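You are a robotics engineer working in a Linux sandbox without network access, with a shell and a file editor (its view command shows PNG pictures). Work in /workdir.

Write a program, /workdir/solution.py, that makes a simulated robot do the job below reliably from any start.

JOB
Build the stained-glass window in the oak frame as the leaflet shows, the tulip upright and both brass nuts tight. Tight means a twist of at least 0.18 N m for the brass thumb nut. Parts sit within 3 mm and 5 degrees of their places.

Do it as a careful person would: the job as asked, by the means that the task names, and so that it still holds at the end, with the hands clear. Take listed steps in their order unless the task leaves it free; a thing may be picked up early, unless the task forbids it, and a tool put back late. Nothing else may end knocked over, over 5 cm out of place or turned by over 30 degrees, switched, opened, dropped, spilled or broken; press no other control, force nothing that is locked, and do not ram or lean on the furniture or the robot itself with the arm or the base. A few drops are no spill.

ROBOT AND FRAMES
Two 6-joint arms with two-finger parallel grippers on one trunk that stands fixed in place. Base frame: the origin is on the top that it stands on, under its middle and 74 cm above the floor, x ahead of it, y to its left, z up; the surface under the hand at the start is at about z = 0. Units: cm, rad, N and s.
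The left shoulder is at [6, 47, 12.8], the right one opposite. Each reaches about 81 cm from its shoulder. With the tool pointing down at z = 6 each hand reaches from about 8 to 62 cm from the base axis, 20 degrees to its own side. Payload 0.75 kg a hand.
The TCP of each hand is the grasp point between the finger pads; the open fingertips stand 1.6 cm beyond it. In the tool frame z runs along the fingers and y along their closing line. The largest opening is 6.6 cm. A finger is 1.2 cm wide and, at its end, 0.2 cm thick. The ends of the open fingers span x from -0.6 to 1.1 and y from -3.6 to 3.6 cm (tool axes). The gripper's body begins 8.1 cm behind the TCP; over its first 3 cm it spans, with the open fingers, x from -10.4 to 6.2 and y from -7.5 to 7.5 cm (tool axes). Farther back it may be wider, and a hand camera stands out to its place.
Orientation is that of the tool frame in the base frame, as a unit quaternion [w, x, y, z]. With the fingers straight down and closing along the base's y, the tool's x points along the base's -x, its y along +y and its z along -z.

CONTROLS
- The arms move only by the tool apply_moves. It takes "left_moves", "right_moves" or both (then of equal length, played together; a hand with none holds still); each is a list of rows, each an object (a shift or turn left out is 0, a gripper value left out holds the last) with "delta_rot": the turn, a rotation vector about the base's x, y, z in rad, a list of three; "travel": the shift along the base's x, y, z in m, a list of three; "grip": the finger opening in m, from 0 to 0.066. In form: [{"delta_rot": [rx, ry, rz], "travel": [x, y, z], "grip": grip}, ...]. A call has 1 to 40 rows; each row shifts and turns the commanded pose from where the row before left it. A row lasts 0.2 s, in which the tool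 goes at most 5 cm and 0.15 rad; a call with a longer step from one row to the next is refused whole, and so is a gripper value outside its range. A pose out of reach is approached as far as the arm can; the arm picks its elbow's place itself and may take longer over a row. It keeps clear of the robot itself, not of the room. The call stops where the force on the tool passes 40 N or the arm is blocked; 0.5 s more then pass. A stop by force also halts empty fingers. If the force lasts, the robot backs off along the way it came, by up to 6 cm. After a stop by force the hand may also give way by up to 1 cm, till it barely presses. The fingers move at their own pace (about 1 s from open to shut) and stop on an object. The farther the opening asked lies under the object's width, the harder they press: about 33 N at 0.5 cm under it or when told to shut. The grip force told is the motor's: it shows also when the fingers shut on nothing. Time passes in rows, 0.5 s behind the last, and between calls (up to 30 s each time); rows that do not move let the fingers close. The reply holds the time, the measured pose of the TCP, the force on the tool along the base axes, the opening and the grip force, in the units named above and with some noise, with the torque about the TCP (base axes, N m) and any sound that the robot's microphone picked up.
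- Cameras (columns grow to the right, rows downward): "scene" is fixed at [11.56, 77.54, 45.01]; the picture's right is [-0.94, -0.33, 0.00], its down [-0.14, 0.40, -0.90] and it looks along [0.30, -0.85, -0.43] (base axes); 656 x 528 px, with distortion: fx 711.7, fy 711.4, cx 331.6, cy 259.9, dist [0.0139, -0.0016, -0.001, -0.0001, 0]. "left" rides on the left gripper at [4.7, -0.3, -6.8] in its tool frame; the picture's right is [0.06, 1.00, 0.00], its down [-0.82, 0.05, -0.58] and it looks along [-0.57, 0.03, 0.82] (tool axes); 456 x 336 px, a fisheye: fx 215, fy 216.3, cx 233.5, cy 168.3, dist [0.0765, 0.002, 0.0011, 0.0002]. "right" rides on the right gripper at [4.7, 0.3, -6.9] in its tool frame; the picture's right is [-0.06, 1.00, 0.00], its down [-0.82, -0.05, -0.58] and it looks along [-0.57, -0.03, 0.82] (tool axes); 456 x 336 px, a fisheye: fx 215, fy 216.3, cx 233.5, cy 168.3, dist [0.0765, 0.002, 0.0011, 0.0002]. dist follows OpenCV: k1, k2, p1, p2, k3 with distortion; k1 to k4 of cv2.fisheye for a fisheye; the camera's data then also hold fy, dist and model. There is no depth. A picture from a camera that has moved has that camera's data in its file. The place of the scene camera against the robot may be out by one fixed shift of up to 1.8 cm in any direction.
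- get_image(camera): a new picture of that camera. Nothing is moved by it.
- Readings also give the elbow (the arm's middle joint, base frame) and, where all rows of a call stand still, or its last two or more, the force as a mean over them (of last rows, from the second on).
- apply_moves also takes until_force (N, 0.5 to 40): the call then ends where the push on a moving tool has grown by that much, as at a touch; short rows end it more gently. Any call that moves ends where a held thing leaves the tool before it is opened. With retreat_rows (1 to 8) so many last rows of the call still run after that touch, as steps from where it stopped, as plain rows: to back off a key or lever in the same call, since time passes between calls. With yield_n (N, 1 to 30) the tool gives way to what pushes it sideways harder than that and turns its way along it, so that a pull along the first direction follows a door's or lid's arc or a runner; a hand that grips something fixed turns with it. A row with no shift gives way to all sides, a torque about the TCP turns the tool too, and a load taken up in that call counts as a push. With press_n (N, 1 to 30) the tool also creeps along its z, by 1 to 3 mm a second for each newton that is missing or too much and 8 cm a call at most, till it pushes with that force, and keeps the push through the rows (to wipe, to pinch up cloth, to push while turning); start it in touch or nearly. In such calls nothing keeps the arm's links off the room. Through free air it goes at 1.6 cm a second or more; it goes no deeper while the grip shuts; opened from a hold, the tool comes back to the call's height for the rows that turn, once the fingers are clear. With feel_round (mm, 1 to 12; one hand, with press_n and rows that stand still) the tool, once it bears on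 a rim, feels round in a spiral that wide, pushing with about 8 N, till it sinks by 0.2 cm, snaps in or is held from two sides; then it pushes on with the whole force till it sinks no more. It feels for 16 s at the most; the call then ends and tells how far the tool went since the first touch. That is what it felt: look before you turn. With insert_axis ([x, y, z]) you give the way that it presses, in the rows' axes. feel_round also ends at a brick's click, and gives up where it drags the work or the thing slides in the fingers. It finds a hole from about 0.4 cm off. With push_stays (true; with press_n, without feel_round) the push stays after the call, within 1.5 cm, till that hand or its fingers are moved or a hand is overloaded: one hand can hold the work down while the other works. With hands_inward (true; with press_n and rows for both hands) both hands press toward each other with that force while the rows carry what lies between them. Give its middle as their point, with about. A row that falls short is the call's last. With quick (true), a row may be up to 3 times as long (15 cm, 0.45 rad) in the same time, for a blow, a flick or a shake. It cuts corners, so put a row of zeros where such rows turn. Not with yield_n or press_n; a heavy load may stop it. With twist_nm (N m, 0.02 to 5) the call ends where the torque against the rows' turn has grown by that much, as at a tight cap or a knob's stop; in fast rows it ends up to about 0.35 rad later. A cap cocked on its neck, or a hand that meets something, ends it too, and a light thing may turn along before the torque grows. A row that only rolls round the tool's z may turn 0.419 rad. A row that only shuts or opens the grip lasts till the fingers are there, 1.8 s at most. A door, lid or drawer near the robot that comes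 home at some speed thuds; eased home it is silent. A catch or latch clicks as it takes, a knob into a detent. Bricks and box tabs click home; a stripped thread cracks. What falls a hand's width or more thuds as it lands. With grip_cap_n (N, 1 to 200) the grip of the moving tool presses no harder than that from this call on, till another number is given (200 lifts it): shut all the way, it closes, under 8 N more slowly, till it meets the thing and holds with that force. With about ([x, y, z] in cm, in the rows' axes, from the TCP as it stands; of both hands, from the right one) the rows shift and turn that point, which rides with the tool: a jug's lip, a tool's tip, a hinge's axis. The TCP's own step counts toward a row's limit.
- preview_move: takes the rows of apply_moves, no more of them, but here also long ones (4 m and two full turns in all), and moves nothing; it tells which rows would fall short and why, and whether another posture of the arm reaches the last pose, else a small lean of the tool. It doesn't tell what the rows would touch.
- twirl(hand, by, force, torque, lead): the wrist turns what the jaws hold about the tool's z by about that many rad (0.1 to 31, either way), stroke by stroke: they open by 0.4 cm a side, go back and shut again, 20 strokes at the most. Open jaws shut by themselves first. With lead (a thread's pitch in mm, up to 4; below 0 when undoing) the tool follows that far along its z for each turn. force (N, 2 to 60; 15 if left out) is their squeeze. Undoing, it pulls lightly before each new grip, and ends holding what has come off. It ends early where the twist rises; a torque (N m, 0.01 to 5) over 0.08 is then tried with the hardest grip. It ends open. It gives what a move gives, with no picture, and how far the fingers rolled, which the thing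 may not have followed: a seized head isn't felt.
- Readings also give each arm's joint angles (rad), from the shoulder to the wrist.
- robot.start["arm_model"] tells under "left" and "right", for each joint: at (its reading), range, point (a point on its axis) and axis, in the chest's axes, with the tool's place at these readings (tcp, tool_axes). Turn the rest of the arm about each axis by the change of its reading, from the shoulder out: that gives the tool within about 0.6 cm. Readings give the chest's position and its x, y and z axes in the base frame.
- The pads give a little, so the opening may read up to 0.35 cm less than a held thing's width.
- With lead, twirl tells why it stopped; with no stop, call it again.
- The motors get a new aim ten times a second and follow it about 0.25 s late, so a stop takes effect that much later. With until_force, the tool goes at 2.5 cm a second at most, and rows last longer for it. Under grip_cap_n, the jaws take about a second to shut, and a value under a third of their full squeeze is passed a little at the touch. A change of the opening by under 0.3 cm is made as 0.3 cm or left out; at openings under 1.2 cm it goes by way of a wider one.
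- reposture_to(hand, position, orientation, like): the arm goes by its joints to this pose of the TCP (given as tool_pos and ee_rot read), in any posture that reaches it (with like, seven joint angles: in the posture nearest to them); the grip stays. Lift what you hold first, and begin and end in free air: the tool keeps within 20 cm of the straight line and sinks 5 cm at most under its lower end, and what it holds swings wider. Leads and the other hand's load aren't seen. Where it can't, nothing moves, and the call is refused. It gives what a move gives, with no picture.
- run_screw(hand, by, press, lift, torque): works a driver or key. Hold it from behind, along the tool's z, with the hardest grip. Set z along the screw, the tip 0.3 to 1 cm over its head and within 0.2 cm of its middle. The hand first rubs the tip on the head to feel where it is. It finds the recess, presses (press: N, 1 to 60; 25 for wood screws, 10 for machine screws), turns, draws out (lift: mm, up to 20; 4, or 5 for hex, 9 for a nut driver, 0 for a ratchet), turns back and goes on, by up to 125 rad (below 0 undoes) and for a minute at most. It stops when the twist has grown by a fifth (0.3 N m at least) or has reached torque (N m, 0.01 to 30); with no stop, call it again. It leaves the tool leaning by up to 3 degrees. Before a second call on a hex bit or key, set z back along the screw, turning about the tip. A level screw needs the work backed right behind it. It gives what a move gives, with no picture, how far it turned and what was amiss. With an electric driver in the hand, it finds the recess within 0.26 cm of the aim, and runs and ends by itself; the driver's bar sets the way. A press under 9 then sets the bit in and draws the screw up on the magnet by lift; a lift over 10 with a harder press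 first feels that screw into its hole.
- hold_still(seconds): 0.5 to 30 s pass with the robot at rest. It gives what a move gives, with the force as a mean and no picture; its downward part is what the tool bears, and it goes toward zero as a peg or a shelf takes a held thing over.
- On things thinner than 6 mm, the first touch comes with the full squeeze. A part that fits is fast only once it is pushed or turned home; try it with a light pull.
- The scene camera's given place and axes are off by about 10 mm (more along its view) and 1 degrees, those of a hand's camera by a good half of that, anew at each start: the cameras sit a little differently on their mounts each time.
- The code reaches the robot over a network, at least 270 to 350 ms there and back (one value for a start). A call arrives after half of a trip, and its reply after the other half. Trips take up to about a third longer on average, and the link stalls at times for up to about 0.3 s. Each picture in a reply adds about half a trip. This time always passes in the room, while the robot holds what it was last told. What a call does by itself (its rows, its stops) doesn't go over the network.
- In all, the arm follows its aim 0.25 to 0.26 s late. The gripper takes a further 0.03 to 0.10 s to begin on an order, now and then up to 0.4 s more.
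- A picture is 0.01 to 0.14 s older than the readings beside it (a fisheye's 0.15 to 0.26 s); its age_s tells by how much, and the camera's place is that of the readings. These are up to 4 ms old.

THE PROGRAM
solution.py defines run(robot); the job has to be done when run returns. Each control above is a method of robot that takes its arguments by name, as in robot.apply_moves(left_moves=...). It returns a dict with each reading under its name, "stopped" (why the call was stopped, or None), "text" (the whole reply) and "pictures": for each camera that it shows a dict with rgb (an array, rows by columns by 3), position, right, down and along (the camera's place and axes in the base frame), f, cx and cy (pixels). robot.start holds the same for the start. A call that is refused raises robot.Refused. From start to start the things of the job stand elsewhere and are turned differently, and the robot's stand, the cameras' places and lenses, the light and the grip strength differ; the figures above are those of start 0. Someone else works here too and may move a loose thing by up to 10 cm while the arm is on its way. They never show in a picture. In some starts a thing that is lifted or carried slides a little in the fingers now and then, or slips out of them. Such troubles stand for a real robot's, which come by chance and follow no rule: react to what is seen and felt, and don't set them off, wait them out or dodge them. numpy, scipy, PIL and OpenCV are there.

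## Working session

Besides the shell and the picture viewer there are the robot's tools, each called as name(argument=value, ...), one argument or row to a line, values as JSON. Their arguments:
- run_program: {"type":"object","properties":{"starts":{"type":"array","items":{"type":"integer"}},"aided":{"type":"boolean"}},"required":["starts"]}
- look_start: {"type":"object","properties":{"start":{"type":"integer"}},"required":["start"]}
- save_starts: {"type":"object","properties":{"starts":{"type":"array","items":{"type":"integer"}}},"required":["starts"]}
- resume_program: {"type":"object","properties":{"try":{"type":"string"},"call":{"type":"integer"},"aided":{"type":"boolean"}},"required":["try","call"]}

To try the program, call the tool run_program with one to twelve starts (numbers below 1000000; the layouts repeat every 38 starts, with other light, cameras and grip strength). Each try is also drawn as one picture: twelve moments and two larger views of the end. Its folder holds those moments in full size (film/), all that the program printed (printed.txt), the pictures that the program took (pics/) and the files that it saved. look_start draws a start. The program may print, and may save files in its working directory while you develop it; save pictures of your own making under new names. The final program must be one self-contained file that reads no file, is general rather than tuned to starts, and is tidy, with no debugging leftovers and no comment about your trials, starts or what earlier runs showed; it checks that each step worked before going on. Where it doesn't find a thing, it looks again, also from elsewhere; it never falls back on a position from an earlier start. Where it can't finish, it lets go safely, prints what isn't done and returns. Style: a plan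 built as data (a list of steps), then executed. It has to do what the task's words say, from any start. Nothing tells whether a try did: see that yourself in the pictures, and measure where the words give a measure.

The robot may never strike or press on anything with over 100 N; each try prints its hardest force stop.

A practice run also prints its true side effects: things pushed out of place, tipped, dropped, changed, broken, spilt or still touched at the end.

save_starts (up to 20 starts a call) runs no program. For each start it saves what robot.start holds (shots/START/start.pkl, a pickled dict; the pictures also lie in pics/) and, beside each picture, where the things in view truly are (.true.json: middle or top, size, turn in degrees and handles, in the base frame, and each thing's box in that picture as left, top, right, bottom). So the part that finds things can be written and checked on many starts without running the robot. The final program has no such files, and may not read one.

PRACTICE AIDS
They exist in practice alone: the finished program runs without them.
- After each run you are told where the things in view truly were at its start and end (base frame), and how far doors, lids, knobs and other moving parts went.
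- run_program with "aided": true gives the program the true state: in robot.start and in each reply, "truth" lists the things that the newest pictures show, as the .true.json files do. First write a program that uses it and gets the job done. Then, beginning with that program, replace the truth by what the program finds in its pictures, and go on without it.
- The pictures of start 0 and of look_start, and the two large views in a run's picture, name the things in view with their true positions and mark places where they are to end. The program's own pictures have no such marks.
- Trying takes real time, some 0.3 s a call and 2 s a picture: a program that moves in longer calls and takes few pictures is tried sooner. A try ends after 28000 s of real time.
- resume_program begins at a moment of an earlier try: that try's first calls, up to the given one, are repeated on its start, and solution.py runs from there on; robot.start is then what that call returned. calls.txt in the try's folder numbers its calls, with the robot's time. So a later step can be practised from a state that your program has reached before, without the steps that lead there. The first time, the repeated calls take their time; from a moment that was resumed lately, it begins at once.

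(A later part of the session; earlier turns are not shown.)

```bash
cd /workdir && cat src/10_geometry.py src/20_shapes.py src/25_arm.py
```

```text
"""Builds the stained-glass window with two arms and their hand cameras.

Every thing is a model of convex solids whose edges are fitted to the pictures. One Kalman filter
keeps the things' poses together with the arms' own errors, so that a held part is known against
the frame far better than the readings tell. Units are cm, rad and N; a pose is a 4 x 4 matrix and
a twist is (shift, rotation vector).
"""
import contextlib
import functools
import itertools
from collections import namedtuple

import cv2
import numpy as np
from scipy.linalg import block_diag
from scipy.optimize import linear_sum_assignment
from scipy.spatial import ConvexHull
from scipy.spatial.transform import Rotation

cv2.setNumThreads(1)
RANDOM = np.random.default_rng(1)
DEG = np.pi / 180
X, Y, Z = np.eye(3)


class Trouble(Exception):
    """A step did not work out."""


# ---------------------------------------------------------------- geometry

def pose(axes=np.eye(3), at=(0, 0, 0)):
    result = np.eye(4)
    result[:3, :3], result[:3, 3] = axes, at
    return result


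def shift(x=0.0, y=0.0, z=0.0):
    return pose(at=(x, y, z))


def turn(axis, angle):
    return pose(cv2.Rodrigues(np.asarray(axis, float) * angle)[0])


def poses(axes, at):
    """Many poses, from rows of axes and of places."""
    result = np.tile(np.eye(4), (len(at), 1, 1))
    result[:, :3, :3], result[:, :3, 3] = axes, at
    return result


def invert(a):
    result = a.copy()
    result[..., :3, :3] = a[..., :3, :3].swapaxes(-1, -2)
    result[..., :3, 3:] = -result[..., :3, :3] @ a[..., :3, 3:]
    return result


def carry(a, points):
    """Points moved by a pose; by many poses, a row of points for each."""
    return points @ a[..., :3, :3].swapaxes(-1, -2) + (a[:3, 3] if a.ndim == 2 else a[:, None, :3, 3])


def twisted(twist):
    return pose(turn(twist[3:], 1.0)[:3, :3], twist[:3])


def twist_of(a):
    return np.r_[a[:3, 3], Rotation.from_matrix(a[:3, :3]).as_rotvec()]


def adjoint(a):
    """Maps a twist in the frame `a` to the frame that `a` is given in."""
    result = np.zeros((6, 6))
    result[:3, :3] = result[3:, 3:] = a[:3, :3]
    result[:3, 3:] = np.cross(a[:3, 3], a[:3, :3].T).T
    return result


def blend(a, b, share):
    """The pose at that share of the straight way from a to b."""
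    spin = twist_of(b @ invert(a))[3:]
    return pose(turn(spin, share)[:3, :3] @ a[:3, :3], a[:3, 3] + share * (b[:3, 3] - a[:3, 3]))


def norm(vectors):
    return np.sqrt(np.einsum('...i,...i', vectors, vectors))


def unit(vectors):
    vectors = np.asarray(vectors, float)
    return vectors / (norm(vectors)[..., None] + 1e-12)


def spread(*sigmas):
    """Covariance of a twist from its six deviations, in cm and degrees."""
    return np.diag((np.array(sigmas, float) * [1, 1, 1, DEG, DEG, DEG]) ** 2)


# ---------------------------------------------------------------- shapes

TABLE, OAK, PLY, LEAD, BRASS, BLACK, PAPER, GLASS, STAINED, ANY = range(10)
Solid = namedtuple('Solid', 'corners material face_material round', defaults=(None, False))


def box(xs, ys, zs, material, face_material=None):
    """A box between these bounds; one number stands for plus and minus that."""
    spans = [(-s, s) if np.isscalar(s) else s for s in (xs, ys, zs)]
    return Solid(np.array(list(itertools.product(*spans)), float), material, face_material)


def lathe(rings, material, x=0.0, sides=20):
    """A round solid through rings of (radius, height)."""
    angles = np.arange(sides) * 2 * np.pi / sides
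    corners = [(x + r * np.cos(a), r * np.sin(a), z) for r, z in rings for a in angles]
    return Solid(np.array(corners), material, None, True)


def mirrored(solids, axis):
    return solids + [s._replace(corners=s.corners * (1 - 2 * axis)) for s in solids]


class Shape:
    """A union of convex solids, with points along its edges for fitting it and for keeping clear of it."""

    def __init__(self, solids, step=0.15):
        planes, paint, self.first, edges = [], [], [], []
        for solid in solids:
            hull = ConvexHull(solid.corners)
            own = np.unique(hull.equations.round(6) + 0.0, axis=0)
            self.first.append(len(planes))
            planes += list(own)
            faced = solid.face_material is not None
            paint += [solid.face_material if faced and abs(p[1]) > 0.9 else solid.material for p in own]
            for i, neighbours in enumerate(hull.neighbors):
                for k, j in enumerate(neighbours):
                    sides = hull.equations[[i, j], :3]
                    if i < j and sides[0] @ sides[1] < 0.9999:
                        edges.append((solid.corners[np.delete(hull.simplices[i], k)], sides, solid.round))
        self.solids, self.planes, self.paint = solids, np.array(planes, np.float32), np.array(paint)
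        self.corners = np.unique(np.concatenate([s.corners for s in solids]), axis=0)
        self.bounds = np.array([self.corners.min(0), self.corners.max(0)])
        self.middle, self.half = self.bounds.mean(0), np.ptp(self.bounds, axis=0) / 2
        self._sample(edges, step)
        self.rim = np.r_[self.corners, self.points[self.spacing >= 4 * step]]

    def _sample(self, edges, step):
        rows = []
        for number, ((a, b), sides, is_round) in enumerate(edges):
            count = max(1, round(norm(b - a) / step))
            k = np.arange(count)
            away = np.abs(k - count // 2)
            level = np.where(away == 0, 2 * count, away & -away)
            fixed = np.r_[unit(b - a), sides.ravel(), number, is_round, sides[0] @ sides[1] > 0.85]
            rows.append(np.c_[a + ((k + 0.5) / count)[:, None] * (b - a), np.tile(fixed, (count, 1)), level])
        rows = np.concatenate(rows)
        filled = sum((self.distance(rows[:, :3] + 0.01 * (i * rows[:, 6:9] + j * rows[:, 9:12])) < -1e-4).astype(int)
                     for i, j in ((1, -1), (-1, 1), (1, 1)))
        rows = rows[np.where(rows[:, 13] > 0, filled < 3, filled % 2 == 0) | (rows[:, 14] > 0) & (filled < 3)]
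        self.points, self.tangents, self.sides = rows[:, :3], rows[:, 3:6], rows[:, 6:12].reshape(-1, 2, 3)
        self.edge, self.soft, self.spacing = rows[:, 12].astype(int), rows[:, 14] > 0, rows[:, 15] * step

    def rough_distance(self, points):
        return norm(np.maximum(np.abs(points - self.middle) - self.half, 0))

    def distance(self, points):
        """How far points lie outside it; near an edge somewhat less than that."""
        heights = self.planes[:, :3] @ points.T.astype(np.float32) + self.planes[:, 3:]
        return np.min([part.max(0) for part in np.split(heights, self.first[1:])], 0)

    def gaps(self, points, cap, radii=0.0):
        """For each row of points, or of balls, the least distance from it, up to `cap`."""
        rough = self.rough_distance(points)
        near = rough - radii < cap
        if near.any():
            rough[near] = np.maximum(self.distance(points[near]), np.where(rough[near] > 0, rough[near], -np.inf))
        return np.minimum((rough - radii).min(1), cap)

    def overlap(self, place, others):
        """The share of its edges that lie inside other shapes."""
        points = carry(place, self.rim)
        return sum(np.mean(shape.distance(carry(invert(at), points)) < -0.12) for shape, at in others)

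    def cast(self, origin, rays, depth):
        """For the rays that meet it nearer than `depth`: their indices, depths and planes."""
        ends = (self.bounds - origin)[:, None] / np.where(np.abs(rays) < 1e-9, 1e-9, rays)
        near, far = ends.min(0).max(1), ends.max(0).min(1)
        which = np.flatnonzero((near < far) & (far > 0) & (near < depth))
        if not len(which):
            return which, which, which
        slope = self.planes[:, :3] @ rays[which].T.astype(np.float32)
        slope[slope == 0] = 1e-9
        cut = -(self.planes[:, :3] @ origin + self.planes[:, 3]).astype(np.float32)[:, None] / slope
        inward = np.where(slope < 0, cut, -np.inf)
        enter = np.maximum.reduceat(inward, self.first)
        leave = np.minimum.reduceat(np.where(slope > 0, cut, np.inf), self.first)
        hit = np.where((enter < leave) & (enter > 0), enter, np.inf).min(0)
        met = hit < depth[which]
        return which[met], hit[met], (inward[:, met] == hit[met]).argmax(0)


BASE_TOP, POST_TOP, STUD_TOP = 3.36, 19.28, 21.9
SOCKET_U, SOCKET_FLOOR, POST_U, STUD_U = 3.22, 0.8, 10.3, 10.5
PANE_WIDTH, PANE_HEIGHT, LONG_LENGTH, WEB, HEART = 6.0, 7.6, 18.4, 0.3, 0.6
RAIL_HEIGHT, RAIL_LIP, BOARD_TOP = 1.4, 0.5, 0.8
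RACK_PLACES = tuple(itertools.product((-4.3, 4.3), (-8.5, 0.0, 8.5)))
HOLDER_PLACES = ((-5.22, 10.26), (0.7, 10.26))
FINGERTIP, WIDEST = 1.6, 6.6


def frame_solids():
    """The oak frame: x runs along the window, y across it."""
    base, post = (0.53, BASE_TOP), (BASE_TOP, POST_TOP)
    half = [box((SOCKET_U + 0.63, 13.03), 0.46, base, OAK), box((9.53, 11.43), 1.075, post, OAK),
            *mirrored([box((9.1, 9.53), (0.27, 1.075), post, OAK)], Y),
            lathe([(0.275, POST_TOP), (0.275, STUD_TOP - 0.15), (0.15, STUD_TOP)], BRASS, STUD_U, 12)]
    return [box(13.5, 4.8, (0, base[0]), BLACK), box(SOCKET_U - 0.63, 0.46, base, OAK),
            *mirrored([box(13.03, (0.46, 4.3), base, OAK)], Y), *mirrored(half, X)]


def long_solids():
    """A long strip, from its foot up; the grooves open along x."""
    return [box(WEB / 2, 0.3, (0, LONG_LENGTH), LEAD), *mirrored([box(0.6, (0.3, 0.45), (0, LONG_LENGTH), LEAD)], Y)]


def short_solids():
    """A short strip about its middle, along x; the grooves open along z."""
    return [box(2.51, 0.3, HEART / 2, LEAD), *mirrored([box(2.51, (0.3, 0.45), 0.6, LEAD)], Y),
            *mirrored([box((2.51, 3.0), 0.185, HEART / 2, LEAD)], X)]


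def pane_solids():
    return [box(PANE_WIDTH / 2, 0.2, (0, PANE_HEIGHT), GLASS, ANY)]


def rail_solids():
    """The top rail, from the face that rests on the posts."""
    return [box(11.8, 1.2, (0, RAIL_HEIGHT), OAK), *mirrored([box(8.78, (0.57, 1.2), (-RAIL_LIP, 0), OAK)], Y),
            *mirrored([lathe([(0.373, -0.012), (0.373, RAIL_HEIGHT + 0.012)], BLACK, STUD_U, 12)], X)]


def nut_solids():
    return [lathe([(1.28, 0), (1.28, 1.22)], BRASS), lathe([(0.79, 1.22), (0.4, 1.75)], BRASS, sides=12),
            lathe([(0.4, 1.75), (0.75, 2.05), (0.08, 3.0)], BRASS, sides=12)]


def rack_solids():
    """The pane rack: three slots along x."""
    ribs = [box(7.65, (row + side * 0.25, row + side * 1.03), (BOARD_TOP, 2.0), PLY)
            for _, row in RACK_PLACES[:3] for side in (-1, 1)]
    return [box(8.0, 11.0, (0, BOARD_TOP), PLY)] + ribs


def board_solids():
    """The strip board with the block that holds the long strips."""
    ribs = [box((-6.0, -1.05), (y - 0.19, y + 0.19), (BOARD_TOP, 2.0), PLY) for y in (-10.03, -5.52, -1.01)]
    return [box(8.0, 12.5, (0, BOARD_TOP), PLY), box((-7.52, 2.98), (8.52, 12.0), (BOARD_TOP, 3.8), PLY)] + ribs


def leaflet_solids():
    """The leaflet leans back from its foot at -y."""
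    side = ((-9.6, 0), (-9.3, 0), (9.4, 26.5), (9.7, 26.3))
    return [Solid(np.array([(x, y, z) for x in (-21, 21) for y, z in side], float), PAPER)]


def finger_solids(opening):
    """The two fingers in the tool's axes: for each the blade and its root."""
    tip = [(x, y, 1.53) for x in (-0.145, 0.86) for y in (0.06, 0.23)]
    waist = [(x, y, -2.47) for x in (-1.56, 1.65) for y in (0.44, 2.02)]
    root = [(x, y, z) for x, z, inner in ((-3.1, -6.8, 0.85), (3.1, -6.8, 0.5), (2.9, -3.9, 0.4)) for y in (inner, 2.9)]
    return mirrored([Solid(np.array(part) + Y * opening / 2, BLACK) for part in (tip + waist, waist + root)], Y)


@functools.lru_cache(40)
def finger_shape(opening):
    return Shape(finger_solids(opening))


@functools.lru_cache(40)
def hand_shape(opening):
    """The whole gripper, its body a little too large, for keeping clear."""
    tip = [(x, y, FINGERTIP) for x in (-0.3, 0.97) for y in (0.0, 0.25)]
    waist = [(x, y, -2.5) for x in (-1.9, 1.9) for y in (0.25, 2.1)]
    root = [(x, y, z) for x, z in ((-3.2, -7), (3.2, -7), (3.1, -3.9), (-2.9, -4.4)) for y in (0.35, 3.0)]
    fingers = [Solid(np.array(part) + Y * opening / 2, BLACK) for part in (tip + waist, waist + root)]
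    bracket = ((-10.2, -8.6), (-11.5, -11.4), (-7.5, -15.5), (-3.5, -17.5), (-3.5, -12.5), (-7.5, -8.9))
    return Shape(mirrored(fingers, Y) + [
        box(3.4, 7.8, (-10.3, -6.7), BLACK), box((3.4, 6.5), 1.6, (-9.6, -6.4), BLACK),
        box((-4.1, 3.0), 3.5, (-17.5, -10.3), BLACK),
        Solid(np.array([(x, y, z) for x, z in bracket for y in (-3.3, 3.3)]), BLACK)], 0.5)


# ---------------------------------------------------------------- the arms' geometry

SHOULDERS = {'left': np.array([6.0, 47.0, 12.79]), 'right': np.array([6.0, -47.0, 12.79])}
UPPER_ARM, ELBOW_ANGLE, FOREARM, HAND = 30.594, 0.1974, 30.0, 19.98
LEAST_BEND, LEAST_RADIUS = 0.1326, 6.0
JOINT_AXES = (2, 1, 1, 2, 1, 2)
JOINT_PLACES = np.array([(0, 0, 0), (0, 0, 0), (UPPER_ARM * np.sin(ELBOW_ANGLE), 0, UPPER_ARM * np.cos(ELBOW_ANGLE)),
                         (0, 0, FOREARM), (0, 0, 0), (0, 0, HAND)])
WAIST, UPPER, FORE, ROLL, WRIST, TOOL = range(6)
LINK_WEIGHTS = ((UPPER, (1, 0, 17), 8.8), (FORE, (0, 0, 15), 7.8), (TOOL, (-1, 0, -12), 8.8))
SAG = np.array([0.0, 2.4, 2.0, 19.0, 7.0, 0.0]) * 1e-3
FRICTION, LOAD_FRICTION = np.array([2.2, 4.0, 5.2, 2.7, 2.1, 2.2]) * 1e-3, np.array([0, 1.2, 0, 0, 0, 0]) * 1e-3


def joint_limits(side):
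    """The range that is used; toward the middle the waist ends where the arm would meet the trunk."""
    waist = (-1.31, 0.9) if side == 'left' else (-0.9, 1.31)
    return np.array([waist, (-1.3, 1.18), (0.36, 2.8), (-2.98, 2.98), (0.25, 2.14), (-2.98, 2.98)]).T


def link_poses(side, joints):
    """The six links' poses for rows of joint angles; the last is the tool's."""
    joints = np.atleast_2d(joints)
    steps = np.tile(np.eye(4), (6, len(joints), 1, 1))
    for step, axis, angles, place in zip(steps, JOINT_AXES, joints.T, JOINT_PLACES):
        i, j = (axis + 1) % 3, (axis + 2) % 3
        step[:, i, i] = step[:, j, j] = np.cos(angles)
        step[:, j, i], step[:, i, j], step[:, :3, 3] = np.sin(angles), -np.sin(angles), place
    steps[0, :, :3, 3] = SHOULDERS[side]
    return np.stack(list(itertools.accumulate(steps, np.matmul)), 1)


def tool_pose(side, joints):
    return link_poses(side, joints)[0, TOOL]


def solve_joints(side, tools):
    """Joint angles for tool poses, elbow up and wrist bent forward.

    They may lie beyond the limits; the elbow does so the more, the farther a pose is out of reach.
    """
    wrist = tools[..., :3, 3] - HAND * tools[..., :3, 2] - SHOULDERS[side]
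    waist, out = np.arctan2(wrist[..., 1], wrist[..., 0]), np.hypot(wrist[..., 0], wrist[..., 1])
    cosine = (norm(wrist) ** 2 - UPPER_ARM ** 2 - FOREARM ** 2) / (2 * UPPER_ARM * FOREARM)
    bend = np.arccos(np.clip(cosine, -1, np.cos(LEAST_BEND)))
    elbow = bend + ELBOW_ANGLE - np.maximum(cosine - np.cos(LEAST_BEND), 0) / np.sin(LEAST_BEND)
    lean = np.arctan2(out, wrist[..., 2]) - np.arctan2(FOREARM * np.sin(bend), UPPER_ARM + FOREARM * np.cos(bend))
    cw, sw, cp, sp = np.cos(waist), np.sin(waist), np.cos(lean + bend), np.sin(lean + bend)
    forearm = np.stack([cw * cp, sw * cp, -sp, -sw, cw, 0 * cw, cw * sp, sw * sp, cp], -1).reshape(*cw.shape, 3, 3)
    rest = forearm @ tools[..., :3, :3]
    return np.stack([waist, lean - ELBOW_ANGLE, elbow, np.arctan2(rest[..., 1, 2], rest[..., 0, 2]),
                     np.arccos(rest[..., 2, 2].clip(-1, 1)), np.arctan2(rest[..., 2, 1], -rest[..., 2, 0])], -1)


def wrist_leeway(joints):
    """How much nearer the wrist may come to the waist's axis, on which the waist would have to spin."""
    lean = joints[..., UPPER]
    return UPPER_ARM * np.sin(lean + ELBOW_ANGLE) + FOREARM * np.sin(lean + joints[..., FORE]) - LEAST_RADIUS


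def joint_room(side, joints):
    """How far the joints are from their nearest limit; 12 cm of the arm's reach count as a rad."""
    low, high = joint_limits(side)
    bend = joints[..., FORE] - ELBOW_ANGLE
    spare = (UPPER_ARM + FOREARM) / 8 * (bend * np.abs(bend) - (low[FORE] - ELBOW_ANGLE) ** 2)
    room = np.minimum(joints - low, high - joints)
    room[..., FORE] = np.minimum(np.minimum(spare, wrist_leeway(joints) - 2.0) / 12, high[FORE] - joints[..., FORE])
    return room.min(-1)


def within_limits(side, joints):
    low, high = joint_limits(side)
    return joints.clip(low - 0.03, high + 0.03)


def joint_twists(links):
    """The twist, in the base frame, that each joint gives the tool per rad."""
    axes = np.array([link[:3, axis] for link, axis in zip(links, JOINT_AXES)])
    return np.c_[np.cross(links[:, :3, 3], axes), axes].T


def slackness(side, joints):
    """For rows of joint angles: how far each joint sags behind its command, and how far friction holds it back."""
    links, torque = link_poses(side, joints), np.zeros(np.atleast_2d(joints).shape)
    for link, centre, weight in LINK_WEIGHTS:
        at = carry(links[:, link], np.array([centre], float))[:, 0]
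        for joint in range(link + 1):
            torque[:, joint] += weight * np.cross(links[:, joint, :3, JOINT_AXES[joint]], at - links[:, joint, :3, 3])[:, 2] / 100
    return SAG * torque, FRICTION + LOAD_FRICTION * np.abs(torque)


def tool_reading(side, reply):
    return pose(Rotation.from_quat(np.roll(reply[side + '_ee_rot'], -1)).as_matrix(), reply[side + '_tool_pos'])


def camera_pose(picture):
    left, _, right = np.linalg.svd(np.array([picture['right'], picture['down'], picture['along']]).T)
    return pose(left @ right, picture['position'])
```

```bash
cd /workdir && cat src/30_vision.py src/35_kinds.py
```

```text
# ---------------------------------------------------------------- pictures

# Material, then mean and deviation of (log red/green, log blue/green, log green) against the table's.
COLOURS = (
    (TABLE, (0.00, 0.00, 0.00), (0.035, 0.045, 0.25)),
    (TABLE, (0.02, -0.03, -0.45), (0.04, 0.06, 0.25)),
    (OAK, (0.37, -0.22, 0.05), (0.06, 0.09, 0.22)),
    (OAK, (0.47, -0.38, -0.35), (0.06, 0.10, 0.28)),
    (OAK, (0.58, -0.52, -0.90), (0.08, 0.13, 0.35)),
    (PLY, (0.25, -0.08, 0.22), (0.05, 0.07, 0.18)),
    (PLY, (0.35, -0.20, -0.10), (0.06, 0.09, 0.25)),
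    (PLY, (0.48, -0.38, -0.65), (0.08, 0.12, 0.30)),
    (LEAD, (0.13, 0.11, -0.45), (0.05, 0.06, 0.28)),
    (LEAD, (0.08, 0.03, -1.05), (0.06, 0.07, 0.30)),
    (LEAD, (0.23, -0.02, -0.85), (0.07, 0.08, 0.32)),
    (BRASS, (0.40, -0.75, -0.30), (0.10, 0.20, 0.40)),
    (BRASS, (0.20, -0.70, -0.55), (0.08, 0.24, 0.35)),
    (BRASS, (0.20, -0.35, 0.30), (0.07, 0.14, 0.18)),
    (BLACK, (0.15, 0.05, -1.45), (0.07, 0.09, 0.42)),
    (PAPER, (0.15, 0.06, 0.28), (0.045, 0.055, 0.22)),
    (GLASS, (0.04, 0.02, 0.12), (0.055, 0.06, 0.28)),
)
CLIPPED, GLARING = 250, np.array([-0.12, -0.12, 5.8])
COLOUR_LOW, COLOUR_STEP, COLOUR_BINS = np.array([-0.3, -1.4, -2.4]), np.array([0.02, 0.03, 0.1]), (56, 60, 32)


def colour_table():
    """How well each colour suits each material, from 0 to 255."""
    grid = np.indices(COLOUR_BINS).reshape(3, -1).T * COLOUR_STEP + COLOUR_LOW
    table = np.zeros((ANY + 1, len(grid)), np.float32)
    table[ANY] = 0.6
    for material, mean, deviation in COLOURS:
        table[material] = np.maximum(table[material], 1 / (1 + (norm((grid - mean) / deviation) / 2.3) ** 6))
    table[STAINED] = 1 - table[TABLE]
    return (255 * table).astype(np.uint8)


SUITS = colour_table()


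def log_colours(rgb):
    level = np.log(cv2.GaussianBlur(rgb.astype(np.float32), (0, 0), 0.7) + 10)
    return np.dstack([level[..., 0] - level[..., 1], level[..., 2] - level[..., 1], level[..., 1]])


def table_colour(rgb, known=None):
    """The table's colour in a picture: the greenest colour that is common there, unless the camera is overexposed."""
    if known is GLARING or known is None and np.mean(rgb.min(2) >= CLIPPED) > 0.3:
        return GLARING
    colours = log_colours(rgb)[::3, ::3].reshape(-1, 3)
    colours = colours[colours[:, 2] > 4.3]
    centre = known
    if known is None:
        centre = np.median(colours[colours[:, 0] <= np.percentile(colours[:, 0], 30)], 0)
    for _ in range(3):
        near = colours[norm((colours - centre) / (0.06, 0.09, 0.7)) < 1]
        if len(near) < 500:
            break
        centre = np.median(near, 0)
    return centre


def gradients(image):
    """The products of a colour image's slopes along its columns and rows."""
    dx, dy = (cv2.Sobel(image, cv2.CV_32F, *order, scale=1 / 8) for order in ((1, 0), (0, 1)))
    return [np.einsum('ijk,ijk->ij', a, b) for a, b in ((dx, dx), (dx, dy), (dy, dy))]


def look_up(image, pixels):
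    pixels = pixels.astype(np.float32)
    return cv2.remap(image, pixels[..., 0], pixels[..., 1], cv2.INTER_LINEAR, borderMode=cv2.BORDER_REPLICATE)


class View:
    """A fisheye picture, with where its camera stood and what is thought to be in it."""

    def __init__(self, picture, table):
        self.rgb, self.table = picture['rgb'], table
        if table is GLARING:
            self.rgb = self.rgb + np.maximum(self.rgb - np.float32(170), 0) ** 2 / 95
        self.size = np.array(self.rgb.shape[1::-1])
        self.focal = np.array([picture['f'], picture['fy']])
        self.centre = np.array([picture['cx'], picture['cy']])
        self.bend = np.r_[np.array(picture['dist'])[::-1], 1.0]
        self.pose, self.robot_parts = np.eye(4), []
        self.arm = self.joints = self.opening = self.other = None

    def project(self, points):
        """Pixels of points in the camera's frame."""
        radius = np.hypot(points[..., 0], points[..., 1]) + 1e-9
        angle = np.arctan2(radius, points[..., 2])
        return points[..., :2] * (angle * np.polyval(self.bend, angle ** 2) / radius)[..., None] * self.focal + self.centre

    def pixels(self, points):
        return self.project(carry(invert(self.pose), points))

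    def rays(self, pixels):
        flat = (pixels - self.centre) / self.focal
        radius = angle = norm(flat) + 1e-9
        for _ in range(6):
            angle = radius / np.polyval(self.bend, angle ** 2)
        return np.c_[flat * (np.sin(angle) / radius)[:, None], np.cos(angle)] @ self.pose[:3, :3].T

    def shows(self, pixels, border=4):
        return ((pixels > border) & (pixels < self.size - 1 - border)).all(-1) & (norm(pixels - self.centre) < 250)

    @functools.lru_cache(3)
    def colours(self):
        return log_colours(self.rgb) - self.table.astype(np.float32)

    @functools.lru_cache(4)
    def tones(self):
        return cv2.GaussianBlur(self.rgb.astype(np.float32), (0, 0), 0.5)

    @functools.lru_cache(18)
    def materials(self, blur):
        """For each material a map of how well the pixels suit it."""
        if blur:
            return np.array([cv2.GaussianBlur(layer, (0, 0), blur) for layer in self.materials(0)])
        bins = np.rint((self.colours() - COLOUR_LOW) / COLOUR_STEP).astype(int)
        maps = SUITS[:, np.ravel_multi_index(tuple(bins.transpose(2, 0, 1)), COLOUR_BINS, mode='clip')]
        if self.table is GLARING:
            red, green, blue = self.rgb.transpose(2, 0, 1)
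            for material, glare in ((TABLE, (green > 290) & (red < 1.03 * blue)), (PLY, (red > 290) & (red > 1.03 * blue)),
                                    (OAK, (red > 290) & (red > 1.4 * blue)), (GLASS, green > 290)):
                maps[material, glare] = 255
        return maps

    @functools.lru_cache(18)
    def edges(self, blur):
        """For eight directions a map of the edges that run across them."""
        if blur:
            return np.array([cv2.convertScaleAbs(cv2.GaussianBlur(layer, (0, 0), blur), alpha=1 + 0.25 * blur)
                             for layer in self.edges(0)])
        xx, xy, yy = gradients(cv2.GaussianBlur(22 * np.sqrt(self.tones() + 8), (0, 0), 0.7))
        angles = np.arange(8, dtype=np.float32)[:, None, None] * np.float32(np.pi / 8)
        cos, sin = np.cos(angles), np.sin(angles)
        across = np.sqrt(np.abs(cos * cos * xx + 2 * cos * sin * xy + sin * sin * yy))
        clear = np.maximum(across - 1.5 * np.roll(across, 4, 0) - 1, 0)
        return (255 * clear / (clear + 6)).astype(np.uint8)

    def cast(self, rays, scene):
        """What each ray meets first: its depth, its index in the scene (or -1), material and normal."""
        origin = self.pose[:3, 3]
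        depth = np.where(rays[:, 2] < -1e-3, -origin[2] / np.minimum(rays[:, 2], -1e-3), 1e3)
        spot = origin + rays * depth[:, None]
        material = np.where((spot[:, 0] > 0) & (spot[:, 0] < 64) & (np.abs(spot[:, 1] + 10) < 49), TABLE, ANY)
        owner, normal = np.full(len(rays), -1), np.tile(Z, (len(rays), 1))
        for number, (shape, place) in enumerate(scene):
            which, hit, plane = shape.cast(carry(invert(place), origin), rays @ place[:3, :3], depth)
            depth[which], owner[which], material[which] = hit, number, shape.paint[plane]
            normal[which] = shape.planes[plane, :3] @ place[:3, :3].T
        return depth, owner, material, normal


class Outline:
    """The edge points of a shape that a view should show, with the materials on their two sides."""

    def __init__(self, view, shape, place, others, wanted=None, gap=3.5):
        self.view, self.place = view, place
        relative = invert(view.pose) @ place
        sight = shape.points - invert(relative)[:3, 3]
        distance = norm(sight)
        facing = np.einsum('nij,nj->ni', shape.sides, sight) < 0
        scale = view.focal[0] * norm(np.cross(shape.tangents, sight)) / distance ** 2
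        use = np.where(shape.soft, facing[:, 0] != facing[:, 1], facing.any(1)) & (shape.spacing * scale > gap)
        use &= view.shows(view.project(carry(relative, shape.points)))
        if wanted is not None:
            use &= wanted(shape.points)
        index = np.flatnonzero(use)
        self.points, self.tangents = shape.points[index], shape.tangents[index]
        pixels, normals = self.projected(place)
        probes = np.concatenate([pixels, pixels - 1.4 * normals, pixels + 1.4 * normals])
        depth, owner, material, normal = (a.reshape(3, len(index), *a.shape[1:]) for a in
                                          view.cast(view.rays(probes), [(shape, place)] + others + view.robot_parts))
        distance = distance[index]
        seen = (depth[0] > distance - 0.06) & (owner[1:] == 0).any(0)
        seen &= ~((owner[1:] > 0) & (depth[1:] < distance - 0.8)).any(0)
        distinct = material[1] != material[2]
        bent = np.einsum('ni,ni->n', normal[1], normal[2]) < 0.9
        seen &= distinct | bent | (np.abs(depth[1] - depth[2]) > 1.0)
        weight = np.where(distinct, 1.0, np.where(bent, 0.45, 0.2))
        weight *= np.where(carry(place, self.points)[:, 2] < 0.15, 0.4, 1.0)
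        self.points, self.tangents, self.weight = self.points[seen], self.tangents[seen], weight[seen]
        self.left, self.right, self.index = material[1, seen], material[2, seen], index[seen]
        self.edge, self.outward = shape.edge[self.index], 1.0 * (owner[1, seen] == 0) - (owner[2, seen] == 0)

    def projected(self, place):
        relative = invert(self.view.pose) @ place
        pixels = self.view.project(carry(relative, self.points))
        along = unit(self.view.project(carry(relative, self.points + 0.01 * self.tangents)) - pixels)
        return pixels, along[:, ::-1] * (-1, 1)

    def slopes(self, place):
        """How the pixels move with a twist of the shape."""
        relative = invert(self.view.pose) @ place
        moves = np.concatenate([np.broadcast_to(np.eye(3), (len(self.points), 3, 3)),
                                np.cross(np.eye(3), self.points[:, None])], 1)
        moved = self.view.project(carry(relative, self.points[:, None] + 1e-4 * moves))
        return ((moved - self.view.project(carry(relative, self.points))[:, None]) / 1e-4).transpose(0, 2, 1)

    def rate(self, place, twists, blur):
        """A rough mark for how well each of many twists of the shape suits the picture."""
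        pick = slice(None, None, len(self.points) // 220 + 1)
        pixels, normals = (a[pick] for a in self.projected(place))
        moved = pixels + (twists @ self.slopes(place)[pick].reshape(-1, 6).T).reshape(len(twists), -1, 2)
        width, height = self.view.size

        def read(maps, layer, offset):
            at = np.rint(moved + offset * normals).astype(np.int32)
            index = (layer * height + at[..., 1].clip(0, height - 1)) * width + at[..., 0].clip(0, width - 1)
            return maps.ravel()[index] * np.float32(1 / 255)

        materials, left, right, reach = self.view.materials(blur), self.left[pick], self.right[pick], 1 + blur
        direction = np.rint(np.arctan2(normals[:, 1], normals[:, 0]) * 8 / np.pi).astype(int) % 8
        on_left, on_right = read(materials, left, -reach), read(materials, right, reach)
        mark = read(self.view.edges(blur), direction, 0) * (0.4 + on_left * on_right) + 0.3 * (on_left + on_right)
        mark -= 0.25 * (left != right) * (read(materials, left, reach) + read(materials, right, -reach))
        return mark @ self.weight[pick] * pick.step

    def measure(self, place, reach):
        """For each point: how far off the picture's edge lies, how clear it is, and the slopes of that offset.

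        The last of the seven slopes is for a picture that shows the whole outline a little too wide or too narrow.
        """
        pixels, normals = self.projected(place)
        steps = np.arange(-reach - 2, reach + 2.01, 0.5)
        line = pixels[:, None] + steps[:, None] * normals[:, None]
        along = normals[:, None, ::-1] * (-1.3, 1.3)
        tones = sum(look_up(self.view.tones(), line + k * along) for k in (-1, 0, 1)) / 3
        contrast = norm(tones[:, 5:-3] - tones[:, 3:-5])
        width, height = self.view.size
        at = np.rint(line).astype(int).clip(0, (width - 1, height - 1))
        suits = [self.view.materials(0)[side[:, None], at[..., 1], at[..., 0]] / 255 for side in (self.left, self.right)]
        support = np.sqrt((0.15 + 0.85 * np.maximum(suits[0][:, :-8], suits[0][:, 1:-7]))
                          * (0.15 + 0.85 * np.maximum(suits[1][:, 8:], suits[1][:, 7:-1])))
        strength = contrast * 11 / np.sqrt(tones[:, 4:-4].mean(2) + 8)
        steps, clear = steps[4:-4], support * np.maximum(strength - 2, 0) / (strength + 6)
        peak = np.zeros(contrast.shape, bool)
        peak[:, 1:-1] = (contrast[:, 1:-1] >= contrast[:, :-2]) & (contrast[:, 1:-1] > contrast[:, 2:])
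        best = (peak * clear * np.exp(-0.5 * (steps / (0.7 * reach)) ** 2)).argmax(1).clip(1, len(steps) - 2)
        rows = np.arange(len(best))
        before, top, after = (contrast[rows, best + k] for k in (-1, 0, 1))
        offset = steps[best] + 0.25 * np.clip((before - after) / (before - 2 * top + after - 1e-6), -1, 1)
        return offset, (peak * clear)[rows, best], np.c_[np.einsum('ni,nij->nj', normals, self.slopes(place)), self.outward]


Fit = namedtuple('Fit', 'place information pull quality amount')
LEAST_DOUBT = spread(*[0.002] * 3, *[0.01] * 3)
BLEED = 0.4
MODEL_DOUBT = spread(*[0.012] * 3, *[0.03] * 3)


def agreement(offset, clear):
    """How well the picture bears out edge points, from 0 to 1."""
    return np.minimum(clear / 0.5, 1) * np.exp(-0.5 * (offset / 0.7) ** 2)


def outlines_of(views, shape, place, others, wanted=None):
    outlines = [Outline(view, shape, place, others, wanted) for view in views]
    return [outline for outline in outlines if len(outline.points) > 3]


def search(outlines, place, covariance, offset):
    """The twist that suits the pictures best, by ever narrower random trials about the prior's `offset`."""
    slopes = np.concatenate([outline.slopes(place) for outline in outlines])
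    firmness = np.linalg.inv(covariance)
    twist, doubt = np.zeros(6), covariance * 1.5
    for _ in range(7):
        reach = np.sqrt(np.einsum('nij,jk,nik->n', slopes, doubt, slopes).mean())
        blur = 5.0 if reach > 14 else 2.5 if reach > 5 else 1.0
        trials = twist + RANDOM.standard_normal((500, 6)) @ np.linalg.cholesky(doubt).T
        trials[0] = twist
        marks = sum(outline.rate(place, trials, blur) for outline in outlines)
        marks -= 0.4 * np.einsum('ni,ij,nj->n', trials - offset, firmness, trials - offset)
        best = trials[np.argsort(-marks)[:25]]
        twist, doubt = best[:12].mean(0), np.cov(best.T) * 1.3 + doubt * 0.04
        if reach < 1.2:
            break
    return twist


def fit(views, shape, expected, covariance, others, wanted=None):
    """Fits a shape to pictures, from its expected pose and the covariance of that (in its own frame)."""
    place, covariance = expected, covariance + LEAST_DOUBT
    outlines = outlines_of(views, shape, place, others, wanted)
    for share in (1.0, 0.2):
        if not outlines:
            break
        slopes = np.concatenate([outline.slopes(place) for outline in outlines])
        if np.einsum('nij,jk,nik->n', slopes, covariance * share, slopes).mean() < (1.0 if share == 1 else 8.0):
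            break
        offset = twist_of(invert(place) @ expected)
        place = place @ twisted(search(outlines, place, covariance * share, offset * share))
        outlines = outlines_of(views, shape, place, others, wanted)
    if not outlines:
        return Fit(expected, np.zeros((6, 6)), np.zeros(6), 0.0, 0.0)
    firmness = block_diag(np.linalg.inv(covariance), 1 / BLEED ** 2)
    weight = np.concatenate([outline.weight for outline in outlines])
    crowd = np.concatenate([np.bincount(outline.edge)[outline.edge] for outline in outlines])
    trust = weight / (0.2 ** 2 + 0.2 ** 2 * crowd)
    for reach, scale in ((3.0, 1.2), (2.5, 0.8), (2.0, 0.6), (2.0, 0.5)):
        offset, clear, slope = (np.concatenate(a) for a in zip(*[o.measure(place, reach) for o in outlines]))
        step, back = np.zeros(7), np.r_[twist_of(invert(place) @ expected), 0]
        for _ in range(3):
            strength = trust * clear / (1 + ((offset - slope @ step) / scale) ** 2)
            information = slope.T @ (strength[:, None] * slope)
            step = np.linalg.solve(information + firmness, slope.T @ (strength * offset) + firmness @ back)
        place = place @ twisted(step[:6])
    offset = offset - slope @ step
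    information = information[:6, :6] - np.outer(information[6, :6], information[6, :6]) / (information + firmness)[6, 6]
    quality = agreement(offset, clear) @ weight / weight.sum()
    return Fit(place, information, slope.T[:6] @ (strength * offset), quality, weight.sum())


# ---------------------------------------------------------------- the things of the job

# A thing rests in one of a few ways. Each gives its pose against the middle of its footprint, the
# footprint's length, width and height, how far the pose may be off that, and how rare it is.
Rest = namedtuple('Rest', 'place footprint doubt rarity', defaults=(0.0,))
# A grip is the tool's pose against the thing, the width between the fingers, how poor the hold is,
# and how hard it is to seat the thing with it.
Grip = namedtuple('Grip', 'tool width cost seating')
# The twins of a kind are the turns that leave its shape as it is.
Kind = namedtuple('Kind', 'name shape material rests twins grips', defaults=((), ()))
TIPPED, FALLEN, NEVER = 0.02, 0.06, np.inf
PAD = np.array([0.35, 0.0, 0.9])
FLAT, LOOSE = spread(0.9, 0.9, 0.01, 0.03, 0.03, 3.5), spread(0.6, 0.4, 0.4, 4, 2.5, 2.5)
PROPPED = spread(0.6, 0.6, 0.6, 6, 6, 4)
STAYED, NUDGED = spread(0.01, 0.01, 0, 0, 0, 0.03), spread(0.8, 0.8, 0, 0, 0, 3)
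BOTH_WAYS = np.eye(4), turn(Z, np.pi)
LYING = turn(Y, np.pi / 2) @ turn(Z, np.pi / 2)


def grips(closing, along, width, spots, leans, depth=np.inf, seating=0.0):
    """Grips on spots of (x, y, z, cost) that close along one axis and come along another, leaned about the first.

    The fingertips go no farther along the second axis than `depth`.
    """
    result = []
    for (*spot, cost), lean, y in itertools.product(spots, leans, (closing, -closing)):
        z = carry(turn(closing, lean * DEG), along)
        axes = np.stack([np.cross(y, z), y, z], 1)
        tool = pose(axes, spot - axes @ PAD)
        too_deep = (carry(tool, fingertips(0.0)) @ along).max() - depth
        result.append(Grip(shift(*-along * max(too_deep, 0)) @ tool, width, cost, seating))
    return result


def fingertips(*openings):
    """The corners of the fingertips, first those of one finger and then the other's."""
    return np.array([(x, side * opening / 2, FINGERTIP) for side in (-1, 1) for opening in openings for x in (-0.3, 0.97)])


def half_turns(middle):
    return [shift(z=middle) @ turn(axis, np.pi) @ shift(z=-middle) for axis in (0 * X, X, Y, Z)]


FRAME = Kind(
    'oak frame', Shape(frame_solids()), OAK, [Rest(np.eye(4), (26.0, 8.6, BASE_TOP), FLAT)], [np.eye(4)],
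    [grip for closing in (X, Y) for x in (-POST_U, POST_U)
     for grip in grips(closing, -Z, 2.3, [(x, 0, 5.2, 0)], (-75, -60, -45, 45, 60, 75), seating=NEVER)])
RACK = Kind('pane rack', Shape(rack_solids()), PLY, [Rest(np.eye(4), (16.0, 22.0, BOARD_TOP), FLAT)])
BOARD = Kind('strip board', Shape(board_solids()), PLY, [Rest(way, (16.0, 25.0, BOARD_TOP), FLAT) for way in BOTH_WAYS])
STANDS = FRAME, RACK, BOARD
LEAFLET = Kind('leaflet', Shape(leaflet_solids(), 0.4), PAPER, [])
RAIL = Kind(
    'top rail', Shape(rail_solids()), OAK,
    [Rest(place, (23.6, 2.4, 1.6), LOOSE, rarity) for place, rarity in [
        (shift(z=RAIL_LIP + 0.1), 0.0), *[(way @ shift(y=0.2, z=0.9) @ turn(X, 22 * DEG), TIPPED) for way in BOTH_WAYS],
        (shift(z=RAIL_HEIGHT) @ turn(X, np.pi), FALLEN),
        *[(way @ shift(y=0.45, z=1.2) @ turn(X, np.pi / 2), FALLEN) for way in BOTH_WAYS]]],
    BOTH_WAYS,
    grips(Y, -Z, 2.4, [(0, 0, 0.8, 0)], range(-40, 41, 10))
    + grips(Y, -Z, 2.4, [(3, 0, 0.8, 1)], range(-30, 41, 10))
    + grips(Y, -Z, 2.4, [(6, 0, 0.8, 3)], range(-30, 61, 10))
    + grips(Y, Z, 2.4, [(0, 0, 0.3, 1), (4, 0, 0.3, 2)], range(-30, 31, 15), seating=NEVER)
    + grips(Z, -Y, 1.9, [(0, 0.6, 0.45, 1), (4, 0.6, 0.45, 2)], range(-30, 31, 15), seating=NEVER))
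NUT = Kind(
    'brass nut', Shape(nut_solids()), BRASS,
    [Rest(np.eye(4), (2.3, 2.3, 1.2), spread(0.4, 0.4, 0.2, 3, 3, 0.1))]
    + [Rest(turn(Z, angle * DEG) @ shift(-0.8, 0, height) @ turn(Y, tilt * DEG), (2.3, 2.3, 1.2),
            spread(0.5, 0.5, 0.2, 0.1, 5, 20), FALLEN) for tilt, height in ((119, 1.68), (90, 1.2)) for angle in range(0, 360, 45)],
    [turn(Z, angle * DEG) for angle in range(0, 360, 15)],
    [grip for lean in range(0, 91, 10) for grip in grips(Y, -Z, 2.56, [(-0.3 * np.sin(lean * DEG), 0, 0.85, 0)], [lean], -0.25)])
SHORT = Kind(
    'short strip', Shape(short_solids()), LEAD,
    [Rest(place, (5.6, 1.1, 0.8), spread(0.4, 0.3, 0.2, 3, 7, 5), rarity)
     for place, rarity in ((shift(z=0.6), 0.0), (shift(z=0.45) @ turn(X, np.pi / 2), 0.03))],
    half_turns(0.0),
    grips(Y, -Z, 0.9, [(0, 0, 0.4, 0), (1.2, 0, 0.4, 1)], range(-50, 51, 10), 0.38)
    + grips(Z, -Y, 1.2, [(0, 0.2, 0, 1), (1.6, 0.2, 0, 0)], range(-45, 46, 15), 0.25, seating=NEVER)
    + grips(X, -Z, 6.0, [(0, 0, 0.1, 3)], range(0, 46, 15), 0.38, seating=NEVER)
    + grips(X, -Y, 6.0, [(0, 0.1, 0, 3)], range(0, 31, 15), 0.25, seating=NEVER))
LONG = Kind(
    'long strip', Shape(long_solids()), LEAD,
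    [Rest(shift(z=0.45) @ LYING @ shift(z=-LONG_LENGTH / 2), (LONG_LENGTH, 1.2, 0.8), LOOSE, FALLEN)],
    half_turns(LONG_LENGTH / 2),
    [grip for height, seating in ((9.2, 0), (12, 2), (15, 16))
     for grip in grips(X, -Z, 1.2, [(0, 0, height, (height - 9.2) / 3)], range(50, 91, 10), seating=seating)]
    + grips(X, -Z, 1.2, [(0, 0, 17.3, 3)], range(0, 91, 15), seating=26)
    + grips(Y, -Z, 0.9, [(0, 0, 17.3, 3)], range(0, 91, 15), seating=26))
ENDLESS = Shape([solid._replace(corners=solid.corners * (1, 1, 1.6) - 0.3 * LONG_LENGTH * Z) for solid in long_solids()])
PANE = Kind(
    'pane', Shape(pane_solids()), STAINED,
    [Rest(shift(z=0.2) @ LYING @ shift(z=-PANE_HEIGHT / 2), (PANE_HEIGHT, PANE_WIDTH, 0.4), LOOSE, FALLEN)],
    BOTH_WAYS,
    grips(Y, -Z, 0.4, [(0, 0, 6.8, 0), (1.3, 0, 6.8, 0.5)], range(-50, 51, 10))
    + grips(Y, -Z, 0.4, [(2.0, 0, 3.8, 0), (2.0, 0, 2.2, 0.5), (2.0, 0, 5.5, 0.5)], range(45, 106, 15), seating=NEVER)
    + grips(X, -Z, 6.0, [(0, 0, 6.2, 2), (0, 0, 4.5, 2)], range(30, 91, 15), seating=NEVER)
    + grips(X, -Z, 6.0, [(0, 0, 3.0, 2)], range(90, 136, 15), seating=NEVER))
# For each pane: the colours of its ground and of its motif, and the motif's right half as sheared
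# blobs of (x, z, half width, half height, bluntness, shear).
MOTIFS = {
    'blue pane': ((-0.23, 0.35), (0.11, -0.11), [(0, 3.8, 1.95, 2.2, 1, 0)]),
    'amber pane': ((0.39, -0.73), (0.19, 0.04), [(0, 3.8, 2.1, 2.5, 0.65, 0)]),
    'leaf pane': ((0.13, -0.01), (-0.27, -0.44), [(1.12, 3.4, 0.75, 2.6, 2, 0.36), (0, 3.8, 0.3, 9, 2, 0)]),
    'tulip pane': ((0.14, -0.01), (0.89, 0.22), [(0, 4.3, 1.0, 2.1, 2, 0), (1.1, 4.3, 0.85, 1.9, 2, 0.3)])}
```

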